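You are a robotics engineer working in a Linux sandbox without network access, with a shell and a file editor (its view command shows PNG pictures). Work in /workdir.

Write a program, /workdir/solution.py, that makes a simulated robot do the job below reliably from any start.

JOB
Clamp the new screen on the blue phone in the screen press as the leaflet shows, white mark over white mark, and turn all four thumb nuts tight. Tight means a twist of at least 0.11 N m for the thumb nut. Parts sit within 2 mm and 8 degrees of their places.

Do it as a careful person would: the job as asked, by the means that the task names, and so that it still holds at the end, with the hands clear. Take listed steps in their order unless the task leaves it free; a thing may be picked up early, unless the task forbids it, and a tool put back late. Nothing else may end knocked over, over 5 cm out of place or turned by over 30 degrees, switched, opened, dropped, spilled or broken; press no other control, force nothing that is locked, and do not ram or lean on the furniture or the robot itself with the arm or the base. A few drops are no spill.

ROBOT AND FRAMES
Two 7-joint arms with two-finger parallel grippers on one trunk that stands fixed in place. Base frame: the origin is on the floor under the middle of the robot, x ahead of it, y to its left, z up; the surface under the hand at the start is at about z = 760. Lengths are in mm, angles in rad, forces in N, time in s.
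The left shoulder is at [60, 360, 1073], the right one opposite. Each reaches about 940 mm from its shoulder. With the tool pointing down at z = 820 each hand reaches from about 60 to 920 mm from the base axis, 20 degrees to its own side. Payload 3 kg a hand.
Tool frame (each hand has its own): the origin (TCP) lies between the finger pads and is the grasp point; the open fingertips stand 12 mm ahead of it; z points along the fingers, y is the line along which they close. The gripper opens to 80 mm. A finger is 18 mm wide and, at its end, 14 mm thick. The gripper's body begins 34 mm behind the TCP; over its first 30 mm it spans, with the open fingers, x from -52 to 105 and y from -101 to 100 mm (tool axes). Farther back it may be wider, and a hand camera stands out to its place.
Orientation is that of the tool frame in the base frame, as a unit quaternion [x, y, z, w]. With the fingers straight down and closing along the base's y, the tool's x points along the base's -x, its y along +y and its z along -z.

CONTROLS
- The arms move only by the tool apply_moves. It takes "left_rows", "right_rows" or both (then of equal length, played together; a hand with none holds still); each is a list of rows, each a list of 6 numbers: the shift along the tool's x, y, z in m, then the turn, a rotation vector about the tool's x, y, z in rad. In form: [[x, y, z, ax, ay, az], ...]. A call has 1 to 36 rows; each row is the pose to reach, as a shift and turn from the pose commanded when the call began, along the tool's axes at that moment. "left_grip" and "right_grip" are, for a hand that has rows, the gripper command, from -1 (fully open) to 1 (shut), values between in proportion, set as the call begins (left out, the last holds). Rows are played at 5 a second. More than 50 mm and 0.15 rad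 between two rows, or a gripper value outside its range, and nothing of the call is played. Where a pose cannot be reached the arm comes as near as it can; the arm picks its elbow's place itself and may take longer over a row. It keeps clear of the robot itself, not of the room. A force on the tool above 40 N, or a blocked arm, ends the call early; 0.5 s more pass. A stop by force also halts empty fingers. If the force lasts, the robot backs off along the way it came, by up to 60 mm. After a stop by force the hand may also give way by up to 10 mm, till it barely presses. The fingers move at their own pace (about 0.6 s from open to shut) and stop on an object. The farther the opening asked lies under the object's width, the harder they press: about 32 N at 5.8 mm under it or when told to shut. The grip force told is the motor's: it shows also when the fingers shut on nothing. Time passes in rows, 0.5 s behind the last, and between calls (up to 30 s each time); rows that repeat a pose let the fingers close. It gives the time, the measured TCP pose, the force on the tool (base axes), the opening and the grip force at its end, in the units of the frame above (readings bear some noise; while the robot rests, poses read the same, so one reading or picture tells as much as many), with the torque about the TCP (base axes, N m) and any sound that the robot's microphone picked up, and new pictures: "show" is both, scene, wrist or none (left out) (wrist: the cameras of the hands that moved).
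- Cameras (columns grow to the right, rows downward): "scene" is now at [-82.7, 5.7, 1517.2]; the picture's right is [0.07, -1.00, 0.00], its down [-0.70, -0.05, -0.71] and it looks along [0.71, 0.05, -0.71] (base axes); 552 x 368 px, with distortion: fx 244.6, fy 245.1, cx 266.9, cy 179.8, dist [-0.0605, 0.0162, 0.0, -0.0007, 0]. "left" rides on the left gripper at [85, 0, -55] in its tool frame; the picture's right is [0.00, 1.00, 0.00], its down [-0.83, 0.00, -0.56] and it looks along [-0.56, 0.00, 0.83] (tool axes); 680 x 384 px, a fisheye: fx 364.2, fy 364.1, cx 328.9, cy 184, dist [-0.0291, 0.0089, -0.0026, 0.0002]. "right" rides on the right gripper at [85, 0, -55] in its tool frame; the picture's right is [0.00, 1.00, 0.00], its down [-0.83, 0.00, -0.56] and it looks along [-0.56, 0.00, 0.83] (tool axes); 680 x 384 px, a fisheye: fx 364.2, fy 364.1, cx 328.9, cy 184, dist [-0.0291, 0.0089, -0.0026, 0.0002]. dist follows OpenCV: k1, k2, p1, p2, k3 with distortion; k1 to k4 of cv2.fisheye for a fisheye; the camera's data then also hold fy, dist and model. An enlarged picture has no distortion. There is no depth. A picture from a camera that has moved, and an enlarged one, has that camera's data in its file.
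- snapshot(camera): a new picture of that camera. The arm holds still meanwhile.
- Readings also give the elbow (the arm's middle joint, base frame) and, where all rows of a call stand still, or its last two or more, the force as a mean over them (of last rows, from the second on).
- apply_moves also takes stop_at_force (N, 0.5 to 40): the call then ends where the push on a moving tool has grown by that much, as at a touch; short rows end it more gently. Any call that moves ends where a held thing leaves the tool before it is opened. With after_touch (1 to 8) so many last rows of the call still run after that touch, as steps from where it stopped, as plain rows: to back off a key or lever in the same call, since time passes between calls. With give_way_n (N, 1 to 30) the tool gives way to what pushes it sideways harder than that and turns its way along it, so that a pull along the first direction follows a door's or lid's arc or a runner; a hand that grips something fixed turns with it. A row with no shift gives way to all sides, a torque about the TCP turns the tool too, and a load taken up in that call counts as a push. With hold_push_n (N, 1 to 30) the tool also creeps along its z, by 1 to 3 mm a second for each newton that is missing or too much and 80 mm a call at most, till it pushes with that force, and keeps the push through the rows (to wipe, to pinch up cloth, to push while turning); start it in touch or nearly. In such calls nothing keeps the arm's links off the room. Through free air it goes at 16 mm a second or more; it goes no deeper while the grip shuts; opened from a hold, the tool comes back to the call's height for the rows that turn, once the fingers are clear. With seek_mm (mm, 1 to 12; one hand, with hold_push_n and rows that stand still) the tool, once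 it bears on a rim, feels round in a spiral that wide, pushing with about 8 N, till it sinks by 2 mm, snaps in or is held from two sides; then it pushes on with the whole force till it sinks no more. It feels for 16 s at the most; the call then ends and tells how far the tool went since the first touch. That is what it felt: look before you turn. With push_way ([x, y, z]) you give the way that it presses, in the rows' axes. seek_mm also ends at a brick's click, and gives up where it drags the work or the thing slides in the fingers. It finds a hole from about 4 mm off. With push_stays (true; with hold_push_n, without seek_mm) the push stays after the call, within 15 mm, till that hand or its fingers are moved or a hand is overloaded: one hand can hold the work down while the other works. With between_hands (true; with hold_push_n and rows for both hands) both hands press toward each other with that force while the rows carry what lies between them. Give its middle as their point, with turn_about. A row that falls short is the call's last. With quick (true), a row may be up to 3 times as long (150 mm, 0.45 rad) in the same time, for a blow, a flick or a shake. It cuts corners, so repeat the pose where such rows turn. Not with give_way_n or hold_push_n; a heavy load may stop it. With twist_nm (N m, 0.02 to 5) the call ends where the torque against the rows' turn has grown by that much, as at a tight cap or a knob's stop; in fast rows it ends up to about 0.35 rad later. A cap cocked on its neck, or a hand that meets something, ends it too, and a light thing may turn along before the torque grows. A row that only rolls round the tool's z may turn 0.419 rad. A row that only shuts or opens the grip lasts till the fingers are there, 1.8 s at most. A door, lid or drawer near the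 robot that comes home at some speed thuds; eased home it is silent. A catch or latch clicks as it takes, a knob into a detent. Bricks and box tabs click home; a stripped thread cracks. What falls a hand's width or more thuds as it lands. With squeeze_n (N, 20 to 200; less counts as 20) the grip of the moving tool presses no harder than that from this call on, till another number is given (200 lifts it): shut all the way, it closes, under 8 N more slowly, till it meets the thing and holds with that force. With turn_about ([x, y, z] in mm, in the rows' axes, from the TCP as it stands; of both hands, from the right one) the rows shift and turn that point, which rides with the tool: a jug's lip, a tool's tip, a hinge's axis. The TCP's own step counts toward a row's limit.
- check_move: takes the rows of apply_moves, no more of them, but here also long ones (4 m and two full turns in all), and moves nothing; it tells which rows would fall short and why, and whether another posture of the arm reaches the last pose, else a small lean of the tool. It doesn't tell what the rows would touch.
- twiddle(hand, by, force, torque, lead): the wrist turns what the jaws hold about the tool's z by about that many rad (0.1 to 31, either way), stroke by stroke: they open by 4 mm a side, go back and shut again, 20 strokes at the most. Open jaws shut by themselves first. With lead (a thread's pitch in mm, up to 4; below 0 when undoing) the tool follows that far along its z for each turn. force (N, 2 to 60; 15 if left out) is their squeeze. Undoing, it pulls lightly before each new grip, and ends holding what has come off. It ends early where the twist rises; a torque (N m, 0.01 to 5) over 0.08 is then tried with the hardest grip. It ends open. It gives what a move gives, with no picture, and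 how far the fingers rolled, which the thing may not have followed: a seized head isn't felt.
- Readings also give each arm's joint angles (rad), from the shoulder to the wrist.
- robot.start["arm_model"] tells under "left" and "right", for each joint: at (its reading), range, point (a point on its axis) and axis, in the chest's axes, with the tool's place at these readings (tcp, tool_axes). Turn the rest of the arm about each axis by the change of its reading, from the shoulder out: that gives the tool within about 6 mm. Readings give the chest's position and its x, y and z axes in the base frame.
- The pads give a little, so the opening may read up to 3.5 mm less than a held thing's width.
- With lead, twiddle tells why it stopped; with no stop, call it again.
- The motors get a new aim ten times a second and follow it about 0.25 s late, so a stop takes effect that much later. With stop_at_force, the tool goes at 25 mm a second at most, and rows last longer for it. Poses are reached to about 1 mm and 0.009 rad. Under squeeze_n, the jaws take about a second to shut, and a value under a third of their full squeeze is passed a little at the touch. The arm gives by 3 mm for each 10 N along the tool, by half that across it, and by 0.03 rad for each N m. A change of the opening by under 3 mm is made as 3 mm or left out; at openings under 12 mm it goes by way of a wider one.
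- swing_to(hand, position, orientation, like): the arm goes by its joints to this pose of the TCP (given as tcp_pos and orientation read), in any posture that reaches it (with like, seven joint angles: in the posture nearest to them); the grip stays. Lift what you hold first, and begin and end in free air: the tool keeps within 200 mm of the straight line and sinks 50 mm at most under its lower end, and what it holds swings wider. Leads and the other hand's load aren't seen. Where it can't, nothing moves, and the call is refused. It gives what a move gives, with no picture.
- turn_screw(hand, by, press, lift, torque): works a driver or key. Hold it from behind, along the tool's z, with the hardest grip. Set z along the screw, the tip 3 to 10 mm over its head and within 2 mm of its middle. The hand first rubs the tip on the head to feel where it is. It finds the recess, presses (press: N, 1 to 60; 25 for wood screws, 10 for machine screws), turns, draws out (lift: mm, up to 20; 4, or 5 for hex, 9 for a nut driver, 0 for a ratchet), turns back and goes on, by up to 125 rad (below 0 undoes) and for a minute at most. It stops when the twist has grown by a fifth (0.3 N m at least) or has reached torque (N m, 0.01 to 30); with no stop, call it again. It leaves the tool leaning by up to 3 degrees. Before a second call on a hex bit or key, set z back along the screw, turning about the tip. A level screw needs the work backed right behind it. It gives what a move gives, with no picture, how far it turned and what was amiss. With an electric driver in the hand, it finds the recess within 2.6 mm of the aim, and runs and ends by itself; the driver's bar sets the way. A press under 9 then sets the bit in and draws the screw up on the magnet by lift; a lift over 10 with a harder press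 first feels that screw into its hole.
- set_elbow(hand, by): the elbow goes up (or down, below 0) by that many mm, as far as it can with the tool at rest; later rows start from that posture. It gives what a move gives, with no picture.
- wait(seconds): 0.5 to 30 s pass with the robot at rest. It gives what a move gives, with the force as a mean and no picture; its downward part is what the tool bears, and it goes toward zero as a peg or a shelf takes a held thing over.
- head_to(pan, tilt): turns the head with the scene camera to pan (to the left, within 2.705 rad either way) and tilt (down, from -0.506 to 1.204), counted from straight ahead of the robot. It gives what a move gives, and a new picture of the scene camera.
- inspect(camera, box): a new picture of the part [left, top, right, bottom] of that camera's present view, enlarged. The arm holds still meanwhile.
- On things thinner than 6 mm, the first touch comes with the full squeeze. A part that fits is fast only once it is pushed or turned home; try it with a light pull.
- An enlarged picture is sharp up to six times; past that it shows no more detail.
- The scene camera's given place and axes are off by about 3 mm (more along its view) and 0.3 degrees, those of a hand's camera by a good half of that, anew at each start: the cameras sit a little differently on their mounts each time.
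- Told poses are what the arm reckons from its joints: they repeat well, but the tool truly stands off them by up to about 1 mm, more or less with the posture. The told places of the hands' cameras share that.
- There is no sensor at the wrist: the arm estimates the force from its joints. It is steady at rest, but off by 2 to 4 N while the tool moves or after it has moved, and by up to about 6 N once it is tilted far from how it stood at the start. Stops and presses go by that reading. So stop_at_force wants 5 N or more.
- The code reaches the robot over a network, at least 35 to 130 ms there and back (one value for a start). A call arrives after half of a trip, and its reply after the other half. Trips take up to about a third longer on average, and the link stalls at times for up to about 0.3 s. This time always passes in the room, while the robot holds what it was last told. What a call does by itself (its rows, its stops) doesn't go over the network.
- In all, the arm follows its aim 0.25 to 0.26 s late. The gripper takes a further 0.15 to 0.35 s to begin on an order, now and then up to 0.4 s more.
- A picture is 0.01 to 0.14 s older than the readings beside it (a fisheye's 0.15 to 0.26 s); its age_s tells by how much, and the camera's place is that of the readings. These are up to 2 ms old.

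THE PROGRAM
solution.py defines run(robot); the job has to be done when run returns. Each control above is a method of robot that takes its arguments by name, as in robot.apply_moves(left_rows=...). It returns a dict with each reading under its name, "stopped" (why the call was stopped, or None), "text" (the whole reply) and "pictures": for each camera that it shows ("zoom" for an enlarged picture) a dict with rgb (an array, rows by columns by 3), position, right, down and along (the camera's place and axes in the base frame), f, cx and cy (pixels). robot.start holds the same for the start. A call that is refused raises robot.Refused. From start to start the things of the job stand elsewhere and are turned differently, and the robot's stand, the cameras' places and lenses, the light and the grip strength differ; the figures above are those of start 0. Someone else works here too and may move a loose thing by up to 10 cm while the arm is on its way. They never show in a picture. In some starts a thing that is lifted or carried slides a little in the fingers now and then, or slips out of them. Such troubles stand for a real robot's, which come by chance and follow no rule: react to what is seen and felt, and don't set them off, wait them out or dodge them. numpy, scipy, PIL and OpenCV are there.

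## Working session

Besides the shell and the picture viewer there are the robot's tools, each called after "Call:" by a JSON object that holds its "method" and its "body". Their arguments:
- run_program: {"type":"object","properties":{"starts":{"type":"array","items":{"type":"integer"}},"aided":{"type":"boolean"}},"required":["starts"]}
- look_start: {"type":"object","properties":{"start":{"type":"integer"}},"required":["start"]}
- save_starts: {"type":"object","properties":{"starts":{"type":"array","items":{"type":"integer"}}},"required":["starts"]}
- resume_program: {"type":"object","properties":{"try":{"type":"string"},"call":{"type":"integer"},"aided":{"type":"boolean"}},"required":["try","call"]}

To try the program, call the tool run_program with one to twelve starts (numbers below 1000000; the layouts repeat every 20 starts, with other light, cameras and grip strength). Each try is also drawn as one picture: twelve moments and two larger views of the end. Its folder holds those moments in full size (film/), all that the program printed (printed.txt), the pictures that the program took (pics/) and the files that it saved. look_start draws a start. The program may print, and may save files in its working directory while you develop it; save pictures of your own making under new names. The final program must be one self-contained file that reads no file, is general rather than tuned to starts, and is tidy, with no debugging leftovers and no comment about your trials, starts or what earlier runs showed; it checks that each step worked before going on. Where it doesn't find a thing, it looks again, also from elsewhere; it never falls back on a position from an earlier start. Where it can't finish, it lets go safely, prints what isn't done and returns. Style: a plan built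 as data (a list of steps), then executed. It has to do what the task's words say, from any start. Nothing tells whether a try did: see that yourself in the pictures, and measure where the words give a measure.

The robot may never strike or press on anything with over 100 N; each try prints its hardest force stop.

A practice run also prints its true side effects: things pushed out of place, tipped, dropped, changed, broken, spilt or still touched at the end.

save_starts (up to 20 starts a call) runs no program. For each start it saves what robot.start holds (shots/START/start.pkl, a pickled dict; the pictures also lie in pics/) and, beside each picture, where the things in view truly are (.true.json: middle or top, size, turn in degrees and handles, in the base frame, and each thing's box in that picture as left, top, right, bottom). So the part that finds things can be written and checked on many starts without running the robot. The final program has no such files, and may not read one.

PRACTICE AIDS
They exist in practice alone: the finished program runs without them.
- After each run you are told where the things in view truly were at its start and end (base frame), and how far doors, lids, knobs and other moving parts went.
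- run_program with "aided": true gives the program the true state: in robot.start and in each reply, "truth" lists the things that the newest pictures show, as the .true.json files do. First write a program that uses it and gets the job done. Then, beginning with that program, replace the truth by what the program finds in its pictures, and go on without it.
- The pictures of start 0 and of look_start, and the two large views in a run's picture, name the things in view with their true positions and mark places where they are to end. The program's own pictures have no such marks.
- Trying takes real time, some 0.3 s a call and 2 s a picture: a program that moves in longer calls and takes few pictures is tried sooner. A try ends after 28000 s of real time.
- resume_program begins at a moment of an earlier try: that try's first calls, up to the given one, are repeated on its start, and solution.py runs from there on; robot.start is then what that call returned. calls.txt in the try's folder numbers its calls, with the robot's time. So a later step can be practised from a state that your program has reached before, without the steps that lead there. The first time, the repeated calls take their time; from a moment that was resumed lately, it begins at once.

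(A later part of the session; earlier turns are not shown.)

```bash
cd /workdir; ls; cat src/a_geometry.py
```

```text
base.py
dev
geo.py
lay.py
mont.py
pics
runs
shots
solution.py
src
start0
"""Clamp a new screen on the phone in the screen press.

The head camera surveys the table. Each hand calibrates its own camera on the press. Every part is
then measured from close by, grasped, measured again in the hand, set down under a force guard and
checked. Last, the four thumb nuts are run down and tightened crosswise.

Lengths are in mm, angles in rad. A pose is a 4 x 4 matrix in the base frame. A part's origin is the
middle of its underside, with x along its length (toward the white mark, if it has one).
"""
from collections import namedtuple
from itertools import product

import cv2
import numpy as np
from numpy.linalg import inv, norm
from scipy.spatial.transform import Rotation


class Setback(Exception):
    """A step did not work out and may be tried again."""


# ---------------------------------------------------------------------------------------- frames

X, Y, Z = np.eye(3)


def pose(shift=(0, 0, 0), turn=(0, 0, 0)):
    """The pose with this shift and this rotation vector."""
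    matrix = np.eye(4)
    matrix[:3, :3] = cv2.Rodrigues(np.array(turn, float))[0]
    matrix[:3, 3] = shift
    return matrix


def frame(origin, axes):
    """The pose with this origin and these axes as its columns."""
    matrix = pose(origin)
    matrix[:3, :3] = axes
    return matrix


def carry(matrix, points):
    return np.asarray(points, float) @ matrix[:3, :3].T + matrix[:3, 3]


def turn_of(matrix):
    return Rotation.from_matrix(matrix[:3, :3]).as_rotvec()


def heading(matrix):
    return np.arctan2(matrix[1, 0], matrix[0, 0])


def slope(matrix):
    return np.arccos(np.clip(matrix[2, 2], -1, 1))


def wrap(angle, period=2 * np.pi):
    return (angle + period / 2) % period - period / 2


class Box:
    """A block between two corners in its own frame; it hides things or is in the way."""

    def __init__(self, place, low, high):
        low, high = np.array(low, float), np.array(high, float)
        self.place = place @ pose((low + high) / 2)
        self.half = (high - low) / 2
        self.inward = inv(self.place)

    def corners(self):
        return carry(self.place, self.half * list(product((-1, 1), repeat=3)))

    def distance(self, points):
        over = np.abs(carry(self.inward, points)) - self.half
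        return norm(np.maximum(over, 0), axis=-1) + np.minimum(over.max(-1), 0)

    def hides(self, eye, points):
        start = carry(self.inward, eye)
        ray = carry(self.inward, points) - start + 1e-9
        low, high = (-self.half - start) / ray, (self.half - start) / ray
        enter, leave = np.minimum(low, high).max(-1), np.maximum(low, high).min(-1)
        return (enter < leave) & (enter < 1) & (leave > 0)

    def skin(self, spacing):
        """Points all over the surface."""
        lines = [np.linspace(-h, h, int(np.ceil(2 * h / spacing)) + 1) for h in self.half]
        grid = np.stack(np.meshgrid(*lines), -1).reshape(-1, 3)
        return carry(self.place, grid[np.isclose(np.abs(grid), self.half).any(1)])


# ---------------------------------------------------------------------------------------- shapes


def rectangle(x0, x1, half_width):
    return np.array([(x0, -half_width), (x1, -half_width), (x1, half_width), (x0, half_width)], float)


def polygon(radius, corners, centre=(0, 0)):
    angles = np.arange(corners) * 2 * np.pi / corners
    return centre + radius * np.c_[np.cos(angles), np.sin(angles)]


def rounded(length, width, radius):
    arc = polygon(radius, 16)
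    signs = np.array([(1, 1), (-1, 1), (-1, -1), (1, -1)])
    inner = signs * (length / 2 - radius, width / 2 - radius)
    return np.vstack([inner[k] + arc[np.arange(4 * k, 4 * k + 5) % 16] for k in range(4)])


def line(start, end, spacing):
    """Edge samples along a line, as rows of point and direction."""
    start, along = np.array(start, float), np.subtract(end, start)
    count = max(1, round(norm(along) / spacing))
    points = start + np.outer((np.arange(count) + 0.5) / count, along)
    return np.c_[points, np.tile(along / norm(along), (count, 1))]


def loop(outline, z, spacing):
    ends = np.c_[outline, np.full(len(outline), z)]
    return np.vstack([line(a, b, spacing) for a, b in zip(ends, np.roll(ends, -1, 0))])


class Prism:
    """A convex outline drawn up from z = 0, with prints or holes on its top."""

    def __init__(self, outline, height, spacing, prints=(), sunk=0):
        self.outline, self.height, self.spacing = outline, height, spacing
        self.size = np.append(2 * outline.max(0), height)
        self.rim = loop(outline, height, spacing)
        self.foot = loop(outline, 0, 2 * spacing)
        self.top = np.vstack([self.rim] + [loop(p, height - sunk, spacing) for p in prints])

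    def box(self, place, grow=0):
        half = self.size / 2 + grow
        return Box(place, (-half[0], -half[1], 0), (half[0], half[1], self.height + grow))

    def edges(self, eye):
        """The edge samples that show from the eye, which is given in the shape's frame."""
        sight = eye - self.foot[:, :3]
        facing = (np.cross(self.foot[:, 3:], Z) * sight).sum(1) > 0.12 * norm(sight, axis=1)
        return np.vstack([self.top, self.foot[facing]])


class Press(Prism):
    """The base plate with its four threaded studs and eight guide pins."""

    STUDS = np.array([(-43, 40), (43, -40), (43, 40), (-43, -40)], float)
    PINS = np.array([(i * x, j * y) for x, y in ((33, 58), (14, 73.5)) for i in (-1, 1) for j in (-1, 1)])
    DECK, PIN_TOP, STUD_TOP = 16, 43, 70

    def __init__(self):
        super().__init__(rectangle(-55.6, 55.6, 87.6), self.DECK, 3)
        tips = [loop(polygon(2, 10, s), self.STUD_TOP, 9) for s in self.STUDS]
        tips += [loop(polygon(1.1, 6, p), self.PIN_TOP, 9) for p in self.PINS]
        self.top = np.vstack([self.rim] + tips)

    def edges(self, eye):
        posts = [(s, self.STUD_TOP - 18, self.STUD_TOP - 4) for s in self.STUDS]
        posts += [(p, self.DECK + 2, self.PIN_TOP - 6) for p in self.PINS]
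        flanks = []
        for centre, low, high in posts:
            toward = (eye[:2] - centre) / norm(eye[:2] - centre)
            lean = min(3.03 / norm(eye[:2] - centre), 1)
            for side in (-1, 1):
                at = centre + 3.03 * (lean * toward + side * np.sqrt(1 - lean ** 2) * toward[::-1] * (1, -1))
                flanks.append(line((*at, low), (*at, high), 2))
        return np.vstack([self.top] + flanks)


class Leaflet:
    """The sheet that leans back behind the press; its origin is the middle of its lower edge."""

    HALF_WIDTH, LENGTH, LEAN = 210, 300, np.radians(30)

    def edges(self, eye):
        w, up = self.HALF_WIDTH, 130 * np.array([np.sin(self.LEAN), 0, np.cos(self.LEAN)])
        return np.vstack([line(-w * Y, w * Y, 5), line(w * Y, w * Y + up, 3), line(-w * Y, up - w * Y, 3)])

    def box(self, place):
        w = self.HALF_WIDTH
        return Box(place @ pose(turn=self.LEAN * Y), (0, -w, -5), (150, w, self.LENGTH + 5))


PRESS, LEAFLET = Press(), Leaflet()
BOARD = Prism(rounded(270, 660, 8), 6, 8)
PAD = Prism(rounded(139.6, 58.6, 9), 5, 3)
PLATE = Prism(rounded(139.4, 58.4, 9), 8, 3)
PHONE = Prism(rounded(139.8, 58.8, 9), 9, 3, sunk=2, prints=[
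    rectangle(-64.3, 56.1, 23.6), rectangle(24, 52.1, 20), rectangle(15, 19.9, 20),
    rectangle(-60.1, -44.1, 8), rectangle(57.9, 66, 10.1)])
SCREEN = Prism(rounded(135.9, 54.9, 7), 3.5, 2.5, prints=[rectangle(57.9, 65, 10.1), rectangle(60.7, 62.1, 6)])
BAR = Prism(rectangle(-53.8, 53.8, 8.8), 10, 2, prints=[polygon(4, 16, (x, 0)) for x in (-43, 43)])
WASHER = Prism(polygon(8.97, 40), 6, 1.5, prints=[polygon(3.5, 20)])
NUT = Prism(polygon(13, 12), 14, 1.5, prints=[polygon(3.3, 16)])
```

```bash
cd /workdir; cat src/b_vision.py; cat dev/lib.py
```

```text
# ---------------------------------------------------------------------------------------- vision

Fit = namedtuple("Fit", "place support")


class View:
    """A picture without distortion, the pose of its camera, and the boxes known to hide things."""

    def __init__(self, rgb, camera, focal, centre, blockers=()):
        self.rgb, self.camera, self.focal, self.centre = rgb, camera, focal, np.array(centre, float)
        self.blockers = list(blockers)
        self.size = np.array(rgb.shape[1::-1])
        self.tone = cv2.GaussianBlur(16 * np.sqrt(rgb.astype(np.float32) + 8), (0, 0), 0.9)
        self.faint = max(1.2, 2.5 * np.median(norm(np.diff(self.tone, axis=1), axis=2)))

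    def pixels(self, points):
        """Where points in the camera's frame show."""
        return self.focal * points[..., :2] / np.maximum(points[..., 2:], 1) + self.centre

    def colours(self, place, points):
        at = self.pixels(carry(inv(self.camera) @ place, points)).astype(np.float32)
        return cv2.remap(self.rgb, at[None], None, cv2.INTER_LINEAR)[0].astype(float)

    def outline(self, shape, place, in_camera=None):
        """The shape's edge samples in sight: their points, pixels and normals in the picture."""
        in_camera = inv(self.camera) @ place if in_camera is None else in_camera
        edges = shape.edges(inv(in_camera)[:3, 3])
        at = self.pixels(carry(in_camera, edges[:, :3]))
        along = self.pixels(carry(in_camera, edges[:, :3] + 0.1 * edges[:, 3:])) - at
        seen = ((at > 4) & (at < self.size - 5)).all(1)
        for box in self.blockers:
            seen &= ~box.hides(self.camera[:3, 3], carry(place, edges[:, :3]))
        normal = along[:, ::-1] * (1, -1) / (norm(along, axis=1, keepdims=True) + 1e-9)
        return edges[seen, :3], at[seen], normal[seen]

    def probe(self, at, normal, width):
        """The offset and the strength of the likeliest edge across each sample."""
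        reach = int(2.5 * width + 3)
        steps = np.arange(-reach, reach + 1)
        across = at[:, None] + steps[None, :, None] * normal[:, None]
        along = normal[:, None, ::-1] * (1, -1)
        profile = np.mean([cv2.remap(self.tone, (across + k * along).astype(np.float32), None, cv2.INTER_LINEAR,
                                     borderMode=cv2.BORDER_REPLICATE) for k in (-1.5, 0, 1.5)], 0)
        rise = norm(profile[:, 2:] - profile[:, :-2], axis=2) / 2
        before, peak, after = rise[:, :-2], rise[:, 1:-1], rise[:, 2:]
        offset = steps[2:-2] + np.clip(0.5 * (before - after) / np.minimum(before - 2 * peak + after, -1e-6), -0.5, 0.5)
        strength = peak ** 2 / (peak ** 2 + self.faint ** 2) * ((peak >= before) & (peak > after))
        best = (strength * peak ** 0.3 * np.exp(-0.5 * (offset / width) ** 2)).argmax(1)
        rows = np.arange(len(at))
        return offset[rows, best], strength[rows, best]

    def grain(self, shrink):
        """Edge strength and direction at a coarser scale, as numbers with twice the edge's angle."""
        tone = cv2.resize(self.tone, None, fx=1 / shrink, fy=1 / shrink, interpolation=cv2.INTER_AREA)
        dx, dy = (cv2.Sobel(tone, cv2.CV_32F, *d) / 8 for d in ((1, 0), (0, 1)))
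        field = ((dx + 1j * dy) ** 2).sum(2)
        field = field / (np.abs(field) + 2 * self.faint ** 2)
        return field.astype(np.complex64)

    def scale(self, place):
        """Pixels per mm at a place."""
        return self.focal / carry(inv(self.camera), place[:3, 3])[2]


def align(views, shape, model, doubt, rough):
    """Pull a shape's edges onto those in the pictures.

    model(x) gives the shape's place and each camera's pose; doubt holds the prior spread of each x;
    rough is how far off, in mm, the edges may lie at first. Returns x and the share of edges found.
    """
    x, doubt = np.zeros(len(doubt)), np.array(doubt, float)

    def in_cameras(values):
        place, cameras = model(values)
        return [inv(camera) @ place for camera in cameras]

    for share in (1, 1, 0.7, 0.5, 0.35, 0.25, 0.15, 0.1, 0.1):
        place, now = model(x)[0], in_cameras(x)
        nudged = [in_cameras(x + 1e-4 * unit) for unit in np.eye(len(x))]
        rows, misses, weights, widths, near = [], [], [], [], []
        for k, view in enumerate(views):
            points, at, normal = view.outline(shape, place, now[k])
            if len(points) < 12:
                return x, 0.0
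            width = max(1.4, share * rough * view.scale(place))
            offset, strength = view.probe(at, normal, width)
            rows.append(np.stack([((view.pixels(carry(m[k], points)) - at) * normal).sum(1) / 1e-4 for m in nudged], 1))
            misses.append(offset)
            weights.append(strength)
            widths.append(np.full(len(at), width))
            near.append(np.abs(offset) < max(1.2, 0.25 * view.scale(place)))
        rows, misses, weights, widths, near = map(np.concatenate, (rows, misses, weights, widths, near))
        step = np.zeros(len(x))
        for _ in range(3):
            weight = weights / (1 + ((misses - rows @ step) / (0.7 * widths)) ** 2) ** 2 / widths ** 2
            step = np.linalg.solve(rows.T @ (rows * weight[:, None]) + np.diag(doubt ** -2),
                                   rows.T @ (weight * misses) - x / doubt ** 2)
        x = x + step
    return x, float(np.mean(near & (weights > 0.5)))


def refine(view, shape, place, doubt, rough):
    """Fit a shape near a place; doubt is along and about the shape's own axes."""
    x, support = align([view], shape, lambda x: (place @ pose(x[:3], x[3:]), [view.camera]), doubt, rough)
    return Fit(place @ pose(x[:3], x[3:]), support)


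def locate(view, shape, guesses, spans, pitch, doubt):
    """Try each guess at all shifts within the spans (vectors), then refine the likeliest few."""
    shrink = max(1.0, 0.8 * pitch * view.scale(guesses[0]))
    grain = view.grain(shrink)
    counts = [int(np.ceil(norm(span) / pitch)) for span in spans]
    shifts = np.array(list(product(*(np.linspace(-1, 1, 2 * n + 1) for n in counts)))) @ np.array(spans, float)
    inward, found = inv(view.camera), []
    for guess in guesses:
        points, _, normal = view.outline(shape, guess)
        if len(points) < 12:
            continue
        at = view.pixels(carry(inward @ guess, points) + (shifts @ inward[:3, :3].T)[:, None])
        cell = np.clip(((at + 0.5) / shrink).astype(int), 0, np.array(grain.shape[::-1]) - 1)
        score = (grain[cell[..., 1], cell[..., 0]] * (normal @ (1, -1j)) ** 2).real.mean(1)
        found.append((score.max(), pose(shifts[score.argmax()]) @ guess))
    found.sort(key=lambda f: -f[0])
    fits = [refine(view, shape, place, doubt, pitch) for _, place in found[:5]]
    return max(fits, key=lambda fit: fit.support, default=Fit(guesses[0], 0.0))


def from_above(views, low, high, z):
    """Join pictures taken from one spot into one that looks straight down, 1 mm to a pixel at height z."""
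    eye = views[0].camera[:3, 3]
    xs, ys = np.arange(high[0], low[0], -1.0), np.arange(high[1], low[1], -1.0)
    ground = np.stack(np.broadcast_arrays(xs[:, None], ys[None], z), -1)
    total, weights = np.zeros(ground.shape), np.full(ground.shape[:2], 1e-6)
    for view in views:
        at = view.pixels(carry(inv(view.camera), ground)).astype(np.float32)
        weight = np.clip(np.minimum(at - 1, view.size - 2 - at).min(-1) / 40, 0, 1) ** 2
        total += weight[..., None] * cv2.remap(view.rgb, at, None, cv2.INTER_CUBIC)
        weights += weight
    camera = frame(eye, np.c_[-Y, -X, -Z])
    return View((total / weights[..., None]).astype(np.uint8), camera, eye[2] - z, (ys[0] - eye[1], xs[0] - eye[0]))


def spot(top_view, edges, z, headings, count, shrink):
    """The places in a view from above whose edges best match a flat outline at height z."""
    grain = top_view.grain(shrink)
    scale = top_view.scale(pose(z * Z))
    half = int(norm(edges[:, :2], axis=1).max() * scale / shrink) + 2
    best, best_heading = np.full(grain.shape, -1.0), np.zeros(grain.shape)
    for angle in headings:
        turned = (edges[:, :2] @ (1, 1j)) * np.exp(1j * angle) * scale / shrink
        cells = (np.round(half - turned.real).astype(int), np.round(half - turned.imag).astype(int))
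        kernel = np.zeros((2 * half + 1,) * 2, complex)
        np.add.at(kernel, cells, ((edges[:, 3:5] @ (1, 1j)) * np.exp(1j * angle)) ** 2 / len(edges))
        score = sum(cv2.filter2D(np.ascontiguousarray(a), -1, b.astype(np.float32), borderType=cv2.BORDER_CONSTANT)
                    for a, b in ((grain.real, kernel.real), (-grain.imag, kernel.imag)))
        best_heading[score > best] = angle
        best = np.maximum(best, score)
    rows, columns = np.nonzero(best >= cv2.dilate(best, np.ones((7, 7))))
    places = []
    for k in np.argsort(-best[rows, columns])[:count]:
        offset = ((np.array([columns[k], rows[k]]) + 0.5) * shrink - 0.5 - top_view.centre) / scale
        x, y = top_view.camera[:2, 3] - offset[::-1]
        places.append(Fit(pose((x, y, z), best_heading[rows[k], columns[k]] * Z), best[rows[k], columns[k]]))
    return places
import pickle,glob,time,sys
from PIL import Image
exec(''.join(open(f).read() for f in sorted(glob.glob('/workdir/src/*.py'))))
np.set_printoptions(precision=2,suppress=True,linewidth=200)
def pview(p): return View(p['rgb'],frame(p['position'],np.c_[p['right'],p['down'],p['along']]),p['f'],(p['cx'],p['cy']))
def drawfit(v,items,sc=1,gam=1):
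    im=cv2.resize((255*(v.rgb/255.)**gam).astype(np.uint8),None,fx=sc,fy=sc,interpolation=cv2.INTER_CUBIC)
    for shape,place in items:
        pts,at,n=v.outline(shape,place)
        if len(at)==0: continue
        o,s=v.probe(at,n,1.4);ok=(abs(o)<max(1.2,.25*v.scale(place)))&(s>.5)
        for p,k in zip(at,ok): cv2.circle(im,(int(round(((p[0]+.5)*sc-.5)*16)),int(round(((p[1]+.5)*sc-.5)*16))),14,(0,255,0) if k else (255,0,255),-1,cv2.LINE_AA,4)
    return im
def sheet(ims,cols,f='pics/a.png',sc=1):
    h=max(i.shape[0] for i in ims);w=max(i.shape[1] for i in ims);W=np.zeros((h*((len(ims)+cols-1)//cols),w*cols,3),np.uint8)
    for k,i in enumerate(ims): W[h*(k//cols):h*(k//cols)+i.shape[0],w*(k%cols):w*(k%cols)+i.shape[1]]=i
    Image.fromarray(cv2.resize(W,None,fx=sc,fy=sc,interpolation=cv2.INTER_AREA)).save(f)
def show(T): return f'{T[:3,3]} h {np.degrees(heading(T)):.1f} tilt {np.degrees(slope(T)):.1f}'
```

```bash
cd /workdir; cat base.py; ls dev runs; cat dev/t4.py dev/t5.py
```

```text
import numpy as np, cv2, json, pickle
from PIL import Image
from scipy.spatial.transform import Rotation as Rot
np.set_printoptions(precision=2,suppress=True,linewidth=200)
DOWN=np.array([[-1.,0,0],[0,1,0],[0,0,-1]])
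def RV(v): return Rot.from_rotvec(v).as_matrix()
def Rz(a): return RV([0,0,a])
def wrap(a): return (a+np.pi)%(2*np.pi)-np.pi
def project(p,X):
    X=np.asarray(X,float);d=X-p['position'];c=np.stack([d@p['right'],d@p['down'],d@p['along']],-1)
    m=p.get('model');z=np.maximum(c[...,2],1e-6)
    if m=='fisheye':
        r=np.hypot(c[...,0],c[...,1]);t=np.arctan2(r,c[...,2]);k=p['dist'];t2=t*t
        s=t*(1+t2*(k[0]+t2*(k[1]+t2*(k[2]+t2*k[3]))))/np.maximum(r,1e-9);x=c[...,0]*s;y=c[...,1]*s
    else:
        x=c[...,0]/z;y=c[...,1]/z
    return np.stack([p['f']*x+p['cx'],p.get('fy',p['f'])*y+p['cy']],-1)
def box(c,h): return np.array([[c[0]+a*h[0],c[1]+b*h[1],c[2]+d*h[2]] for a in(-1,1) for b in(-1,1) for d in(-1,1)],float)
class Arm:
    def __init__(s,robot,side):
        s.r=robot;s.side=side;s.sg=1 if side=='left' else -1;s.read(robot.start);s.rebase()
    def read(s,o):
        s.o=o
        s.p=np.array(o[s.side+'_tcp_pos'],float);s.R=Rot.from_quat(o[s.side+'_orientation']).as_matrix()
        s.w=o[s.side+'_gripper_width'];s.F=np.array(o[s.side+'_wrist_force']);s.q=o[s.side+'_joint angles']
        z=s.R[:,2];ax=np.cross([0,0,-1],z);n=np.linalg.norm(ax);s.tilt=ax*(np.arcsin(min(n,1))/n if n>1e-9 else 1)
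        x=RV(-s.tilt)@s.R[:,0];y=np.arctan2(-x[1],-x[0]);g=np.arctan2(s.p[1]-360*s.sg,s.p[0]-60)+s.sg*s.q[6]
        s.yaw=g+wrap(y-g)
    def go(s,p,yaw=None,tilt=(0,0,0),step=40,hold=0,width=None,quiet=False,**kw):
        p=np.array(p,float);yaw=s.cyaw if yaw is None else yaw;tilt=np.array(tilt,float)
        n=max(1,int(np.ceil(max(np.linalg.norm(p-s.cp)/step,(abs(yaw-s.cyaw)+np.linalg.norm(tilt-s.ctilt))/0.14))))
        rows=[];R0=RV(s.ctilt)@Rz(s.cyaw)@DOWN
        for k in range(1,n+1):
            t=k/n;R=RV(s.ctilt+(tilt-s.ctilt)*t)@Rz(s.cyaw+(yaw-s.cyaw)*t)@DOWN
            rows.append(list(R0.T@(p-s.cp)*t/1000)+list(Rot.from_matrix(R0.T@R).as_rotvec()))
        a={s.side+'_rows':rows+rows[-1:]*hold}
        if width is not None: a[s.side+'_grip']=float(np.clip(1-width/40,-1,1))
        o=s.r.apply_moves(**a,**kw);s.read(o)
        g=1 if (o['stopped'] or np.linalg.norm(s.p-p)>3 or 'hold_push_n' in kw) else 0.15
        s.cp=p+g*(s.p-p);s.cyaw=yaw+g*(s.yaw-yaw);s.ctilt=tilt+g*(s.tilt-tilt)
        if not quiet: print(s.side,'go',p,'err',s.p-p,'ang',(s.yaw-yaw)*1000//1,(s.tilt-tilt)[:2]*1000,'F',s.F,'w',s.w,o[s.side+'_grasp_force'],extra(o))
        return o
    def rebase(s): s.cp=s.p.copy();s.cyaw=s.yaw;s.ctilt=s.tilt.copy()
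    def settle(s,p,yaw=None,tilt=(0,0,0),tol=0.3):
        p=np.array(p,float);q=p.copy()
        for k in range(10):
            s.go(q,yaw,tilt,quiet=True,step=10)
            e=s.p-p
            if np.hypot(*e[:2])<tol: break
            q=p+[0,0,0.8*(k%2)];q[:2]-=0.4*e[:2]
        print('settle',k+1,e)
    def grip(s,width,n=4,**kw):
        o=s.r.apply_moves(**{s.side+'_rows':[[0]*6]*n,s.side+'_grip':float(np.clip(1-width/40,-1,1))},**kw);s.read(o)
        print(s.side,'grip',width,'->',s.w,o[s.side+'_grasp_force'],s.p,'F',s.F,o['stopped'] or '',extra(o));return o
    def zoom(s,pts,name,m=6):
        robot=s.r
        c=dict(robot.start['pictures'][s.side]);R0=Rot.from_quat(robot.start[s.side+'_orientation']).as_matrix();p0=np.array(robot.start[s.side+'_tcp_pos'])
        M=s.R@R0.T
        c['position']=s.p+M@(c['position']-p0)
        for k in('right','down','along'): c[k]=M@c[k]
        q=project(c,pts);lo=np.maximum(q.min(0)-m,0);hi=np.minimum(q.max(0)+m,[680,384])
        o=robot.inspect(camera=s.side,box=[int(lo[0]),int(lo[1]),int(hi[0]),int(hi[1])]);p=o['pictures']['zoom']
        p['tcp']=s.p;p['R']=s.R;p['w']=s.w;p['truth']=o.get('truth')
        save(name,p);return o
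STD=('clock','left_','right_','chest','head','left joints','right joints')
def extra(o): return ' | '.join(l for l in o['text'].split('\n') if not l.startswith(STD))
def save(name,pic):
    Image.fromarray(pic['rgb']).save(name+'.png');pickle.dump(pic,open(name+'.pkl','wb'))

def tr(o,names): print([(t['name'],t['centre'],t['yaw'],t['tilt'],t['foot_top_z']) for t in o['truth'] if any(n in t['name'] for n in names)])
dev:
cal0.py
cal1.py
cal2.py
cal3.py
collect011.py
fix.pk
lib.py
t1.py
t2.py
t3.py
t4.py
t5.py
v0.py

runs:
002_start1
003_start2
004_start2
005_start2
006_start2
007_start2
008_start2
009_start2
010_start2
011_start0
011_start5
011_start6
011_start7
012_start6
013_start6
014_start20
014_start21
014_start22
014_start23
014_start24
014_start25
014_start26
014_start27
014_start28
014_start29
exec(open('dev/lib.py').read())
def level(place,z): return pose((*place[:2,3],z),heading(place)*Z)
def top(tiles):
    V=[pview(p) for p in tiles]
    v=from_above(V,(220,-560),(900,620),770)
    b=spot(v,BOARD.rim,766,np.radians(np.arange(-30,30.1,1)),3,3)
    fb=refine(v,BOARD,pose(-6*Z)@b[0].place,[5,5,10,.006,.006,.02],5)
    board=level(fb.place,760);fix=board@inv(fb.place)
    for w in V: w.camera=fix@w.camera
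    return from_above(V,(220,-560),(900,620),770),board,fb
if __name__=='__main__':
  out={}
  for s in range(20,30):
    D=pickle.load(open(f'runs/014_start{s}/D.pk','rb'));t0=time.time()
    v,board,fb=top(D['tiles']);T=D['truth'];ph=[t for t in T if 'phone' in t['name']][0]['centre'];B=pose((ph[0],ph[1]-195,760));W=B@inv(board)
    g=np.stack(np.meshgrid(np.linspace(-120,120,13),np.linspace(-310,310,31),6),-1).reshape(-1,3);grey=np.median(v.colours(board,g),0)
    print('==',s,show(fb.place),round(fb.support,2),grey)
    for nm,shape,edges,hs,shr,z,n,pts in (('washer',WASHER,WASHER.top,[0],1,771,9,np.c_[polygon(6.2,12),[6]*12]),('nut',NUT,loop(polygon(12.8,40),0,9).tolist()+loop(polygon(3.3,16),0,9).tolist(),[0],1,779,9,np.c_[polygon(8,12),[14]*12])):
        c=spot(v,np.array(edges),z,hs,200,shr);k=0
        for f in c:
            p=(W@f.place)[:3,3];l=(inv(board)@f.place)[:3,3]
            if abs(l[0])>240 or abs(l[1])>450 or (l[0]>145 and abs(l[1]-40)<230): continue
            d=[(np.hypot(*(p[:2]-t['centre'][:2])),t) for t in T if nm in t['name']];dd,t=min(d,key=lambda a:a[0])
            P=pose(-shape.height*Z)@f.place;col=v.colours(P,pts)/grey;hole=v.colours(P,[(0,0,shape.height)])[0]/grey
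            if k<6 or dd<5: print(' ',nm,k,round(f.support,2),'err',round(dd,1),'tilt',t['tilt'] if dd<12 else '-',np.median(col,0),round(col.sum(1).min()/np.median(col.sum(1)),2),round(hole.sum()/np.median(col.sum(1)),2))
            k+=1
src=open('dev/t4.py').read().split("if __name__")[0];exec(src)
FL=[3,3,3,1e-3,1e-3,.05]
for s in range(20,30):
    D=pickle.load(open(f'runs/014_start{s}/D.pk','rb'))
    v,board,fb=top(D['tiles']);T=D['truth'];ph=[t for t in T if 'phone' in t['name']][0]['centre'];B=pose((ph[0],ph[1]-195,760));W=B@inv(board);t0=time.time()
    g=np.stack(np.meshgrid(np.linspace(-120,120,13),np.linspace(-310,310,31),6),-1).reshape(-1,3);grey=np.median(v.colours(board,g),0)
    print('==',s)
    def near(P):
        p=(W@P)[:3,3];return min([(round(float(np.hypot(*(p[:2]-t['centre'][:2]))),1),t['name'],t.get('tilt',0)) for t in T])
    def inside(P):
        l=(inv(board)@P)[:3,3];return not(abs(l[0])>240 or abs(l[1])>450 or (l[0]>145 and abs(l[1]-40)<230))
    hs=np.radians(np.arange(-90,90,3))
    c=[f for f in spot(v,loop(rounded(138,57,8),0,3),776,hs,60,2) if inside(f.place)][:7]
    for f in c:
        r=[]
        for sh in(PAD,PHONE,SCREEN):
            P=pose(-sh.height*Z)@f.place
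            r.append(locate(v,sh,[P,P@pose(turn=np.pi*Z)],[2*X,2*Y],1,FL))
        mid=np.median(v.colours(r[0].place,[(x,y,5) for x in np.linspace(-55,55,9) for y in(-15,0,15)]),0)/grey
        rim=np.median(v.colours(r[2].place,[(x,y,3.5) for x in np.linspace(-55,55,9) for y in(-26,26)]),0)/grey
        print('  ',round(f.support,2),near(f.place),np.array([q.support for q in r]),np.degrees([heading(q.place) for q in r]).round(),mid,rim)
    c=[f for f in spot(v,BAR.top,776,hs,60,1.5) if inside(f.place)][:4]
    for f in c: print('  bar',round(f.support,2),near(f.place),np.median(v.colours(f.place,[(x,y,0) for x in np.linspace(-30,30,9) for y in(-4,0,4)]),0)/grey)
    print(time.time()-t0)
```

View /workdir/start0/pics/000_scene.png

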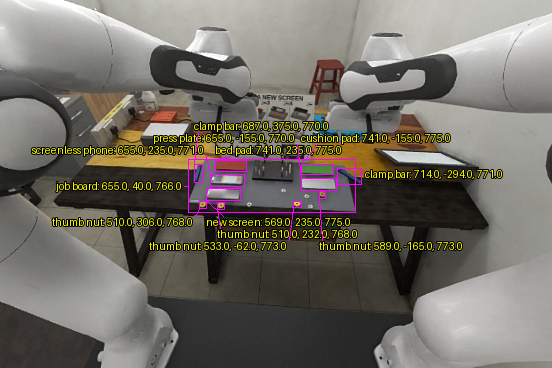

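```bash
cd /workdir; ls runs/011_start0 | tr '\n' ' '; echo; cat dev/collect011.py | sed -n '60,200p'; cat dev/cal3.py; cat solution.py | sed -n '64,200p'
```

```text
c_left0.pkl c_left0.png c_left1.pkl c_left1.png c_left2.pkl c_left2.png c_right0.pkl c_right0.png c_right1.pkl c_right1.png c_right2.pkl c_right2.png calls.txt film film.png n_left.pkl n_left.png n_right.pkl n_right.png o_bar5_0.pkl o_bar5_0.png o_bar6_0.pkl o_bar6_0.png o_nut11_0.pkl o_nut11_0.png o_nut11_1.pkl o_nut11_1.png o_nut12_0.pkl o_nut12_0.png o_nut12_1.pkl o_nut12_1.png o_nut14_0.pkl o_nut14_0.png o_pad0_0.pkl o_pad0_0.png o_pad3_0.pkl o_pad3_0.png o_phone1_0.pkl o_phone1_0.png o_plate4_0.pkl o_plate4_0.png o_screen2_0.pkl o_screen2_0.png o_washer10_0.pkl o_washer10_0.png o_washer8_0.pkl o_washer8_0.png pics printed.txt s_all.pkl s_all.png s_l.pkl s_l.png s_r.pkl s_r.png solution.py truth.pk w_left.pkl w_left.png w_right.pkl w_right.png 
        for k in('right','down','along'): c[k]=M@c[k]
        q=project(c,pts);lo=np.maximum(q.min(0)-m,0);hi=np.minimum(q.max(0)+m,[680,384])
        o=robot.inspect(camera=s.side,box=[int(lo[0]),int(lo[1]),int(hi[0]),int(hi[1])]);p=o['pictures']['zoom']
        p['tcp']=s.p;p['R']=s.R;p['w']=s.w;p['truth']=o.get('truth')
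        save(name,p);return o
STD=('clock','left_','right_','chest','head','left joints','right joints')
def extra(o): return ' | '.join(l for l in o['text'].split('\n') if not l.startswith(STD))
def save(name,pic):
    Image.fromarray(pic['rgb']).save(name+'.png');pickle.dump(pic,open(name+'.pkl','wb'))

def tr(o,names): print([(t['name'],t['centre'],t['yaw'],t['tilt'],t['foot_top_z']) for t in o['truth'] if any(n in t['name'] for n in names)])
import time
def sproject(p,X):
    d=np.asarray(X,float)-p['position'];c=np.stack([d@p['right'],d@p['down'],d@p['along']],-1)
    x=c[...,0]/c[...,2];y=c[...,1]/c[...,2];k=p['dist'];r2=x*x+y*y;s=1+r2*(k[0]+r2*k[1])
    return np.stack([p['f']*x*s+p['cx'],p['fy']*y*s+p['cy']],-1)
def run(robot):
    t0=time.time()
    L=Arm(robot,'left');Rr=Arm(robot,'right')
    T=robot.start['truth'];ph=[t for t in T if 'phone' in t['name']][0]['centre']
    B=np.array([ph[0],ph[1]-195,0.]);P=B+[62,0,0]
    def sz(name,c,h):
        q=sproject(robot.start['pictures']['scene'],box(c,h));lo=np.maximum(q.min(0),0);hi=np.minimum(q.max(0),[552,368])
        o=robot.inspect(camera='scene',box=[int(lo[0]),int(lo[1]),int(hi[0]),int(hi[1])]);p=o['pictures']['zoom'];p['truth']=o['truth'];save(name,p)
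    sz('s_all',(600,40,770),(250,380,0))
    sz('s_l',B+[0,220,770],(200,230,0));sz('s_r',B+[0,-220,770],(200,230,0))
    for A in (L,Rr):
        A.go(B+[-70,220*A.sg,1010],0,(0,0.3,0),hold=1)
    for A in (L,Rr):
        o=A.zoom(box(B+[0,210*A.sg,770],(200,250,0)),'w_'+A.side)
        save('n_'+A.side,robot.snapshot(camera=A.side)['pictures'][A.side])
    print('T',time.time()-t0,A.o['clock'])
    for A in (L,Rr):
        for k,yaw in enumerate((0,-1.57*A.sg,-3.0*A.sg)):
            d=Rz(yaw)@[-12,0,0]
            A.go(P+d+[0,0,905],yaw,hold=1,width=0);A.zoom(box(P+[0,0,800],(56,88,18)),f'c_{A.side}{k}',0)
        A.go(P+[0,0,803],-1.57*A.sg,hold=1)
        A.go(P+[0,0,788],step=2,stop_at_force=5)
        A.go(A.cp+[0,0,-1.0],hold=2)
        A.go(A.cp+[0,0,-1.0],hold=2)
        A.go(P+[0,0,900],width=80)
        A.go(B+[-100,330*A.sg,950],0)
    print('T',time.time()-t0,A.o['clock'])
    for i,t in enumerate(T):
        n=t['name'].split()[-1]
        if n not in('nut','washer','bar','pad','phone','screen','plate'): continue
        c=np.array(t['centre'],float);A=L if c[1]>B[1] else Rr
        if n in('nut','washer'):
            if t['tilt']<3 and i%2: continue
            views=[(0,10,850),(-1.57*A.sg,10,850)] if t['tilt']>3 else [(0,10,850)];h=(22,22,8)
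        else:
            y=np.radians(t['yaw'])+(np.pi/2 if n=='bar' else 0);mid=np.arctan2(c[1]-360*A.sg,c[0]-60)-0.785*A.sg
            y=mid+wrap(2*(y-mid))/2;views=[(y,5,875)];h=None
        for j,(y,off,z) in enumerate(views):
            if n in('nut','washer') and abs(c[1]-P[1])<200 and c[0]>P[0]-170: z=870
            d=Rz(y)@[-off,0,0]
            if A.p[2]<870: A.go(A.p+[0,0,875-A.p[2]],quiet=True)
            A.go([c[0]+d[0],c[1]+d[1],max(z,875)],y,quiet=True,hold=int(z>=875))
            if z<875: A.go([c[0]+d[0],c[1]+d[1],z],y,quiet=True,hold=1)
            pts=box(c,h) if h else box((0,0,0),(76,38,5))@Rz(y).T+c
            A.zoom(pts,f'o_{n}{i}_{j}')
        if abs(c[1]-B[1])<150: A.go(B+[-100,330*A.sg,950],0,quiet=True)
    print('T',time.time()-t0,A.o['clock'])
    pickle.dump(T,open('truth.pk','wb'))
import sys;sys.path.insert(0,'dev')
from cal0 import *
G=dict(G0,bx=55.6,by=87.6,p1x=33,p2y=73.5,pr=3.05,sr2=2.82)
F=pickle.load(open('dev/fix.pk','rb'))
for s in(0,5,6,7):
    T=pickle.load(open(f'runs/011_start{s}/truth.pk','rb'));ph=[t for t in T if 'phone' in t['name']][0]['centre'];P=np.array([ph[0]+62,ph[1]-195,782.])
    for side in('left','right'):
        for k in range(3):
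            p=pickle.load(open(f'runs/011_start{s}/c_{side}{k}.pkl','rb'));v=View(p)
            def predict(x):
                M=inv(v.cam(F[s,side]))@pose(P)@step(x);E=model(G,inv(M)[:3,3]);return [(app(M,E[:,:3]),E[:,3:]@M[:3,:3].T)]
            x,obs=solve([v],predict,np.zeros(6),np.r_[[5]*3,[.05]*3],[8,6,4,3,2,2,1.5,1.5,1.5]);o=obs[0]
            print(s,side,k,x[:3],x[3:]*1000,round(float(np.median(abs(o[2]))),2),app(inv(v.tool),v.T[:3,3]),p.get('age_s'),v.c,round(v.f),v.rgb.shape)
print(p['position'],p['right'].tolist())
        save(name,p);return o
STD=('clock','left_','right_','chest','head','left joints','right joints')
def extra(o): return ' | '.join(l for l in o['text'].split('\n') if not l.startswith(STD))
def save(name,pic):
    Image.fromarray(pic['rgb']).save(name+'.png');pickle.dump(pic,open(name+'.pkl','wb'))

def tr(o,names): print([(t['name'],t['centre'],t['yaw'],t['tilt'],t['foot_top_z']) for t in o['truth'] if any(n in t['name'] for n in names)])
def sproject(p,X):
    d=np.asarray(X,float)-p['position'];c=np.stack([d@p['right'],d@p['down'],d@p['along']],-1)
    x=c[...,0]/c[...,2];y=c[...,1]/c[...,2];k=p['dist'];r2=x*x+y*y;s=1+r2*(k[0]+r2*k[1])
    return np.stack([p['f']*x*s+p['cx'],p['fy']*y*s+p['cy']],-1)
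def run(robot):
    L=Arm(robot,'left');Rr=Arm(robot,'right')
    L.go([280,620,980],0,quiet=True);Rr.go([280,-620,980],0,quiet=True)
    o=robot.head_to(pan=0,tilt=0.9);c=o['pictures']['scene'];D={'native':c,'truth':o['truth'],'tiles':[]}
    for x in (370,690):
        for y in (-360,30,420):
            q=sproject(c,box((x,y,770),(165,200,0)));lo=np.maximum(q.min(0),0);hi=np.minimum(q.max(0),[552,368])
            o=robot.inspect(camera='scene',box=[int(lo[0]),int(lo[1]),int(hi[0]),int(hi[1])]);D['tiles'].append(o['pictures']['zoom'])
    pickle.dump(D,open('D.pk','wb'))
```

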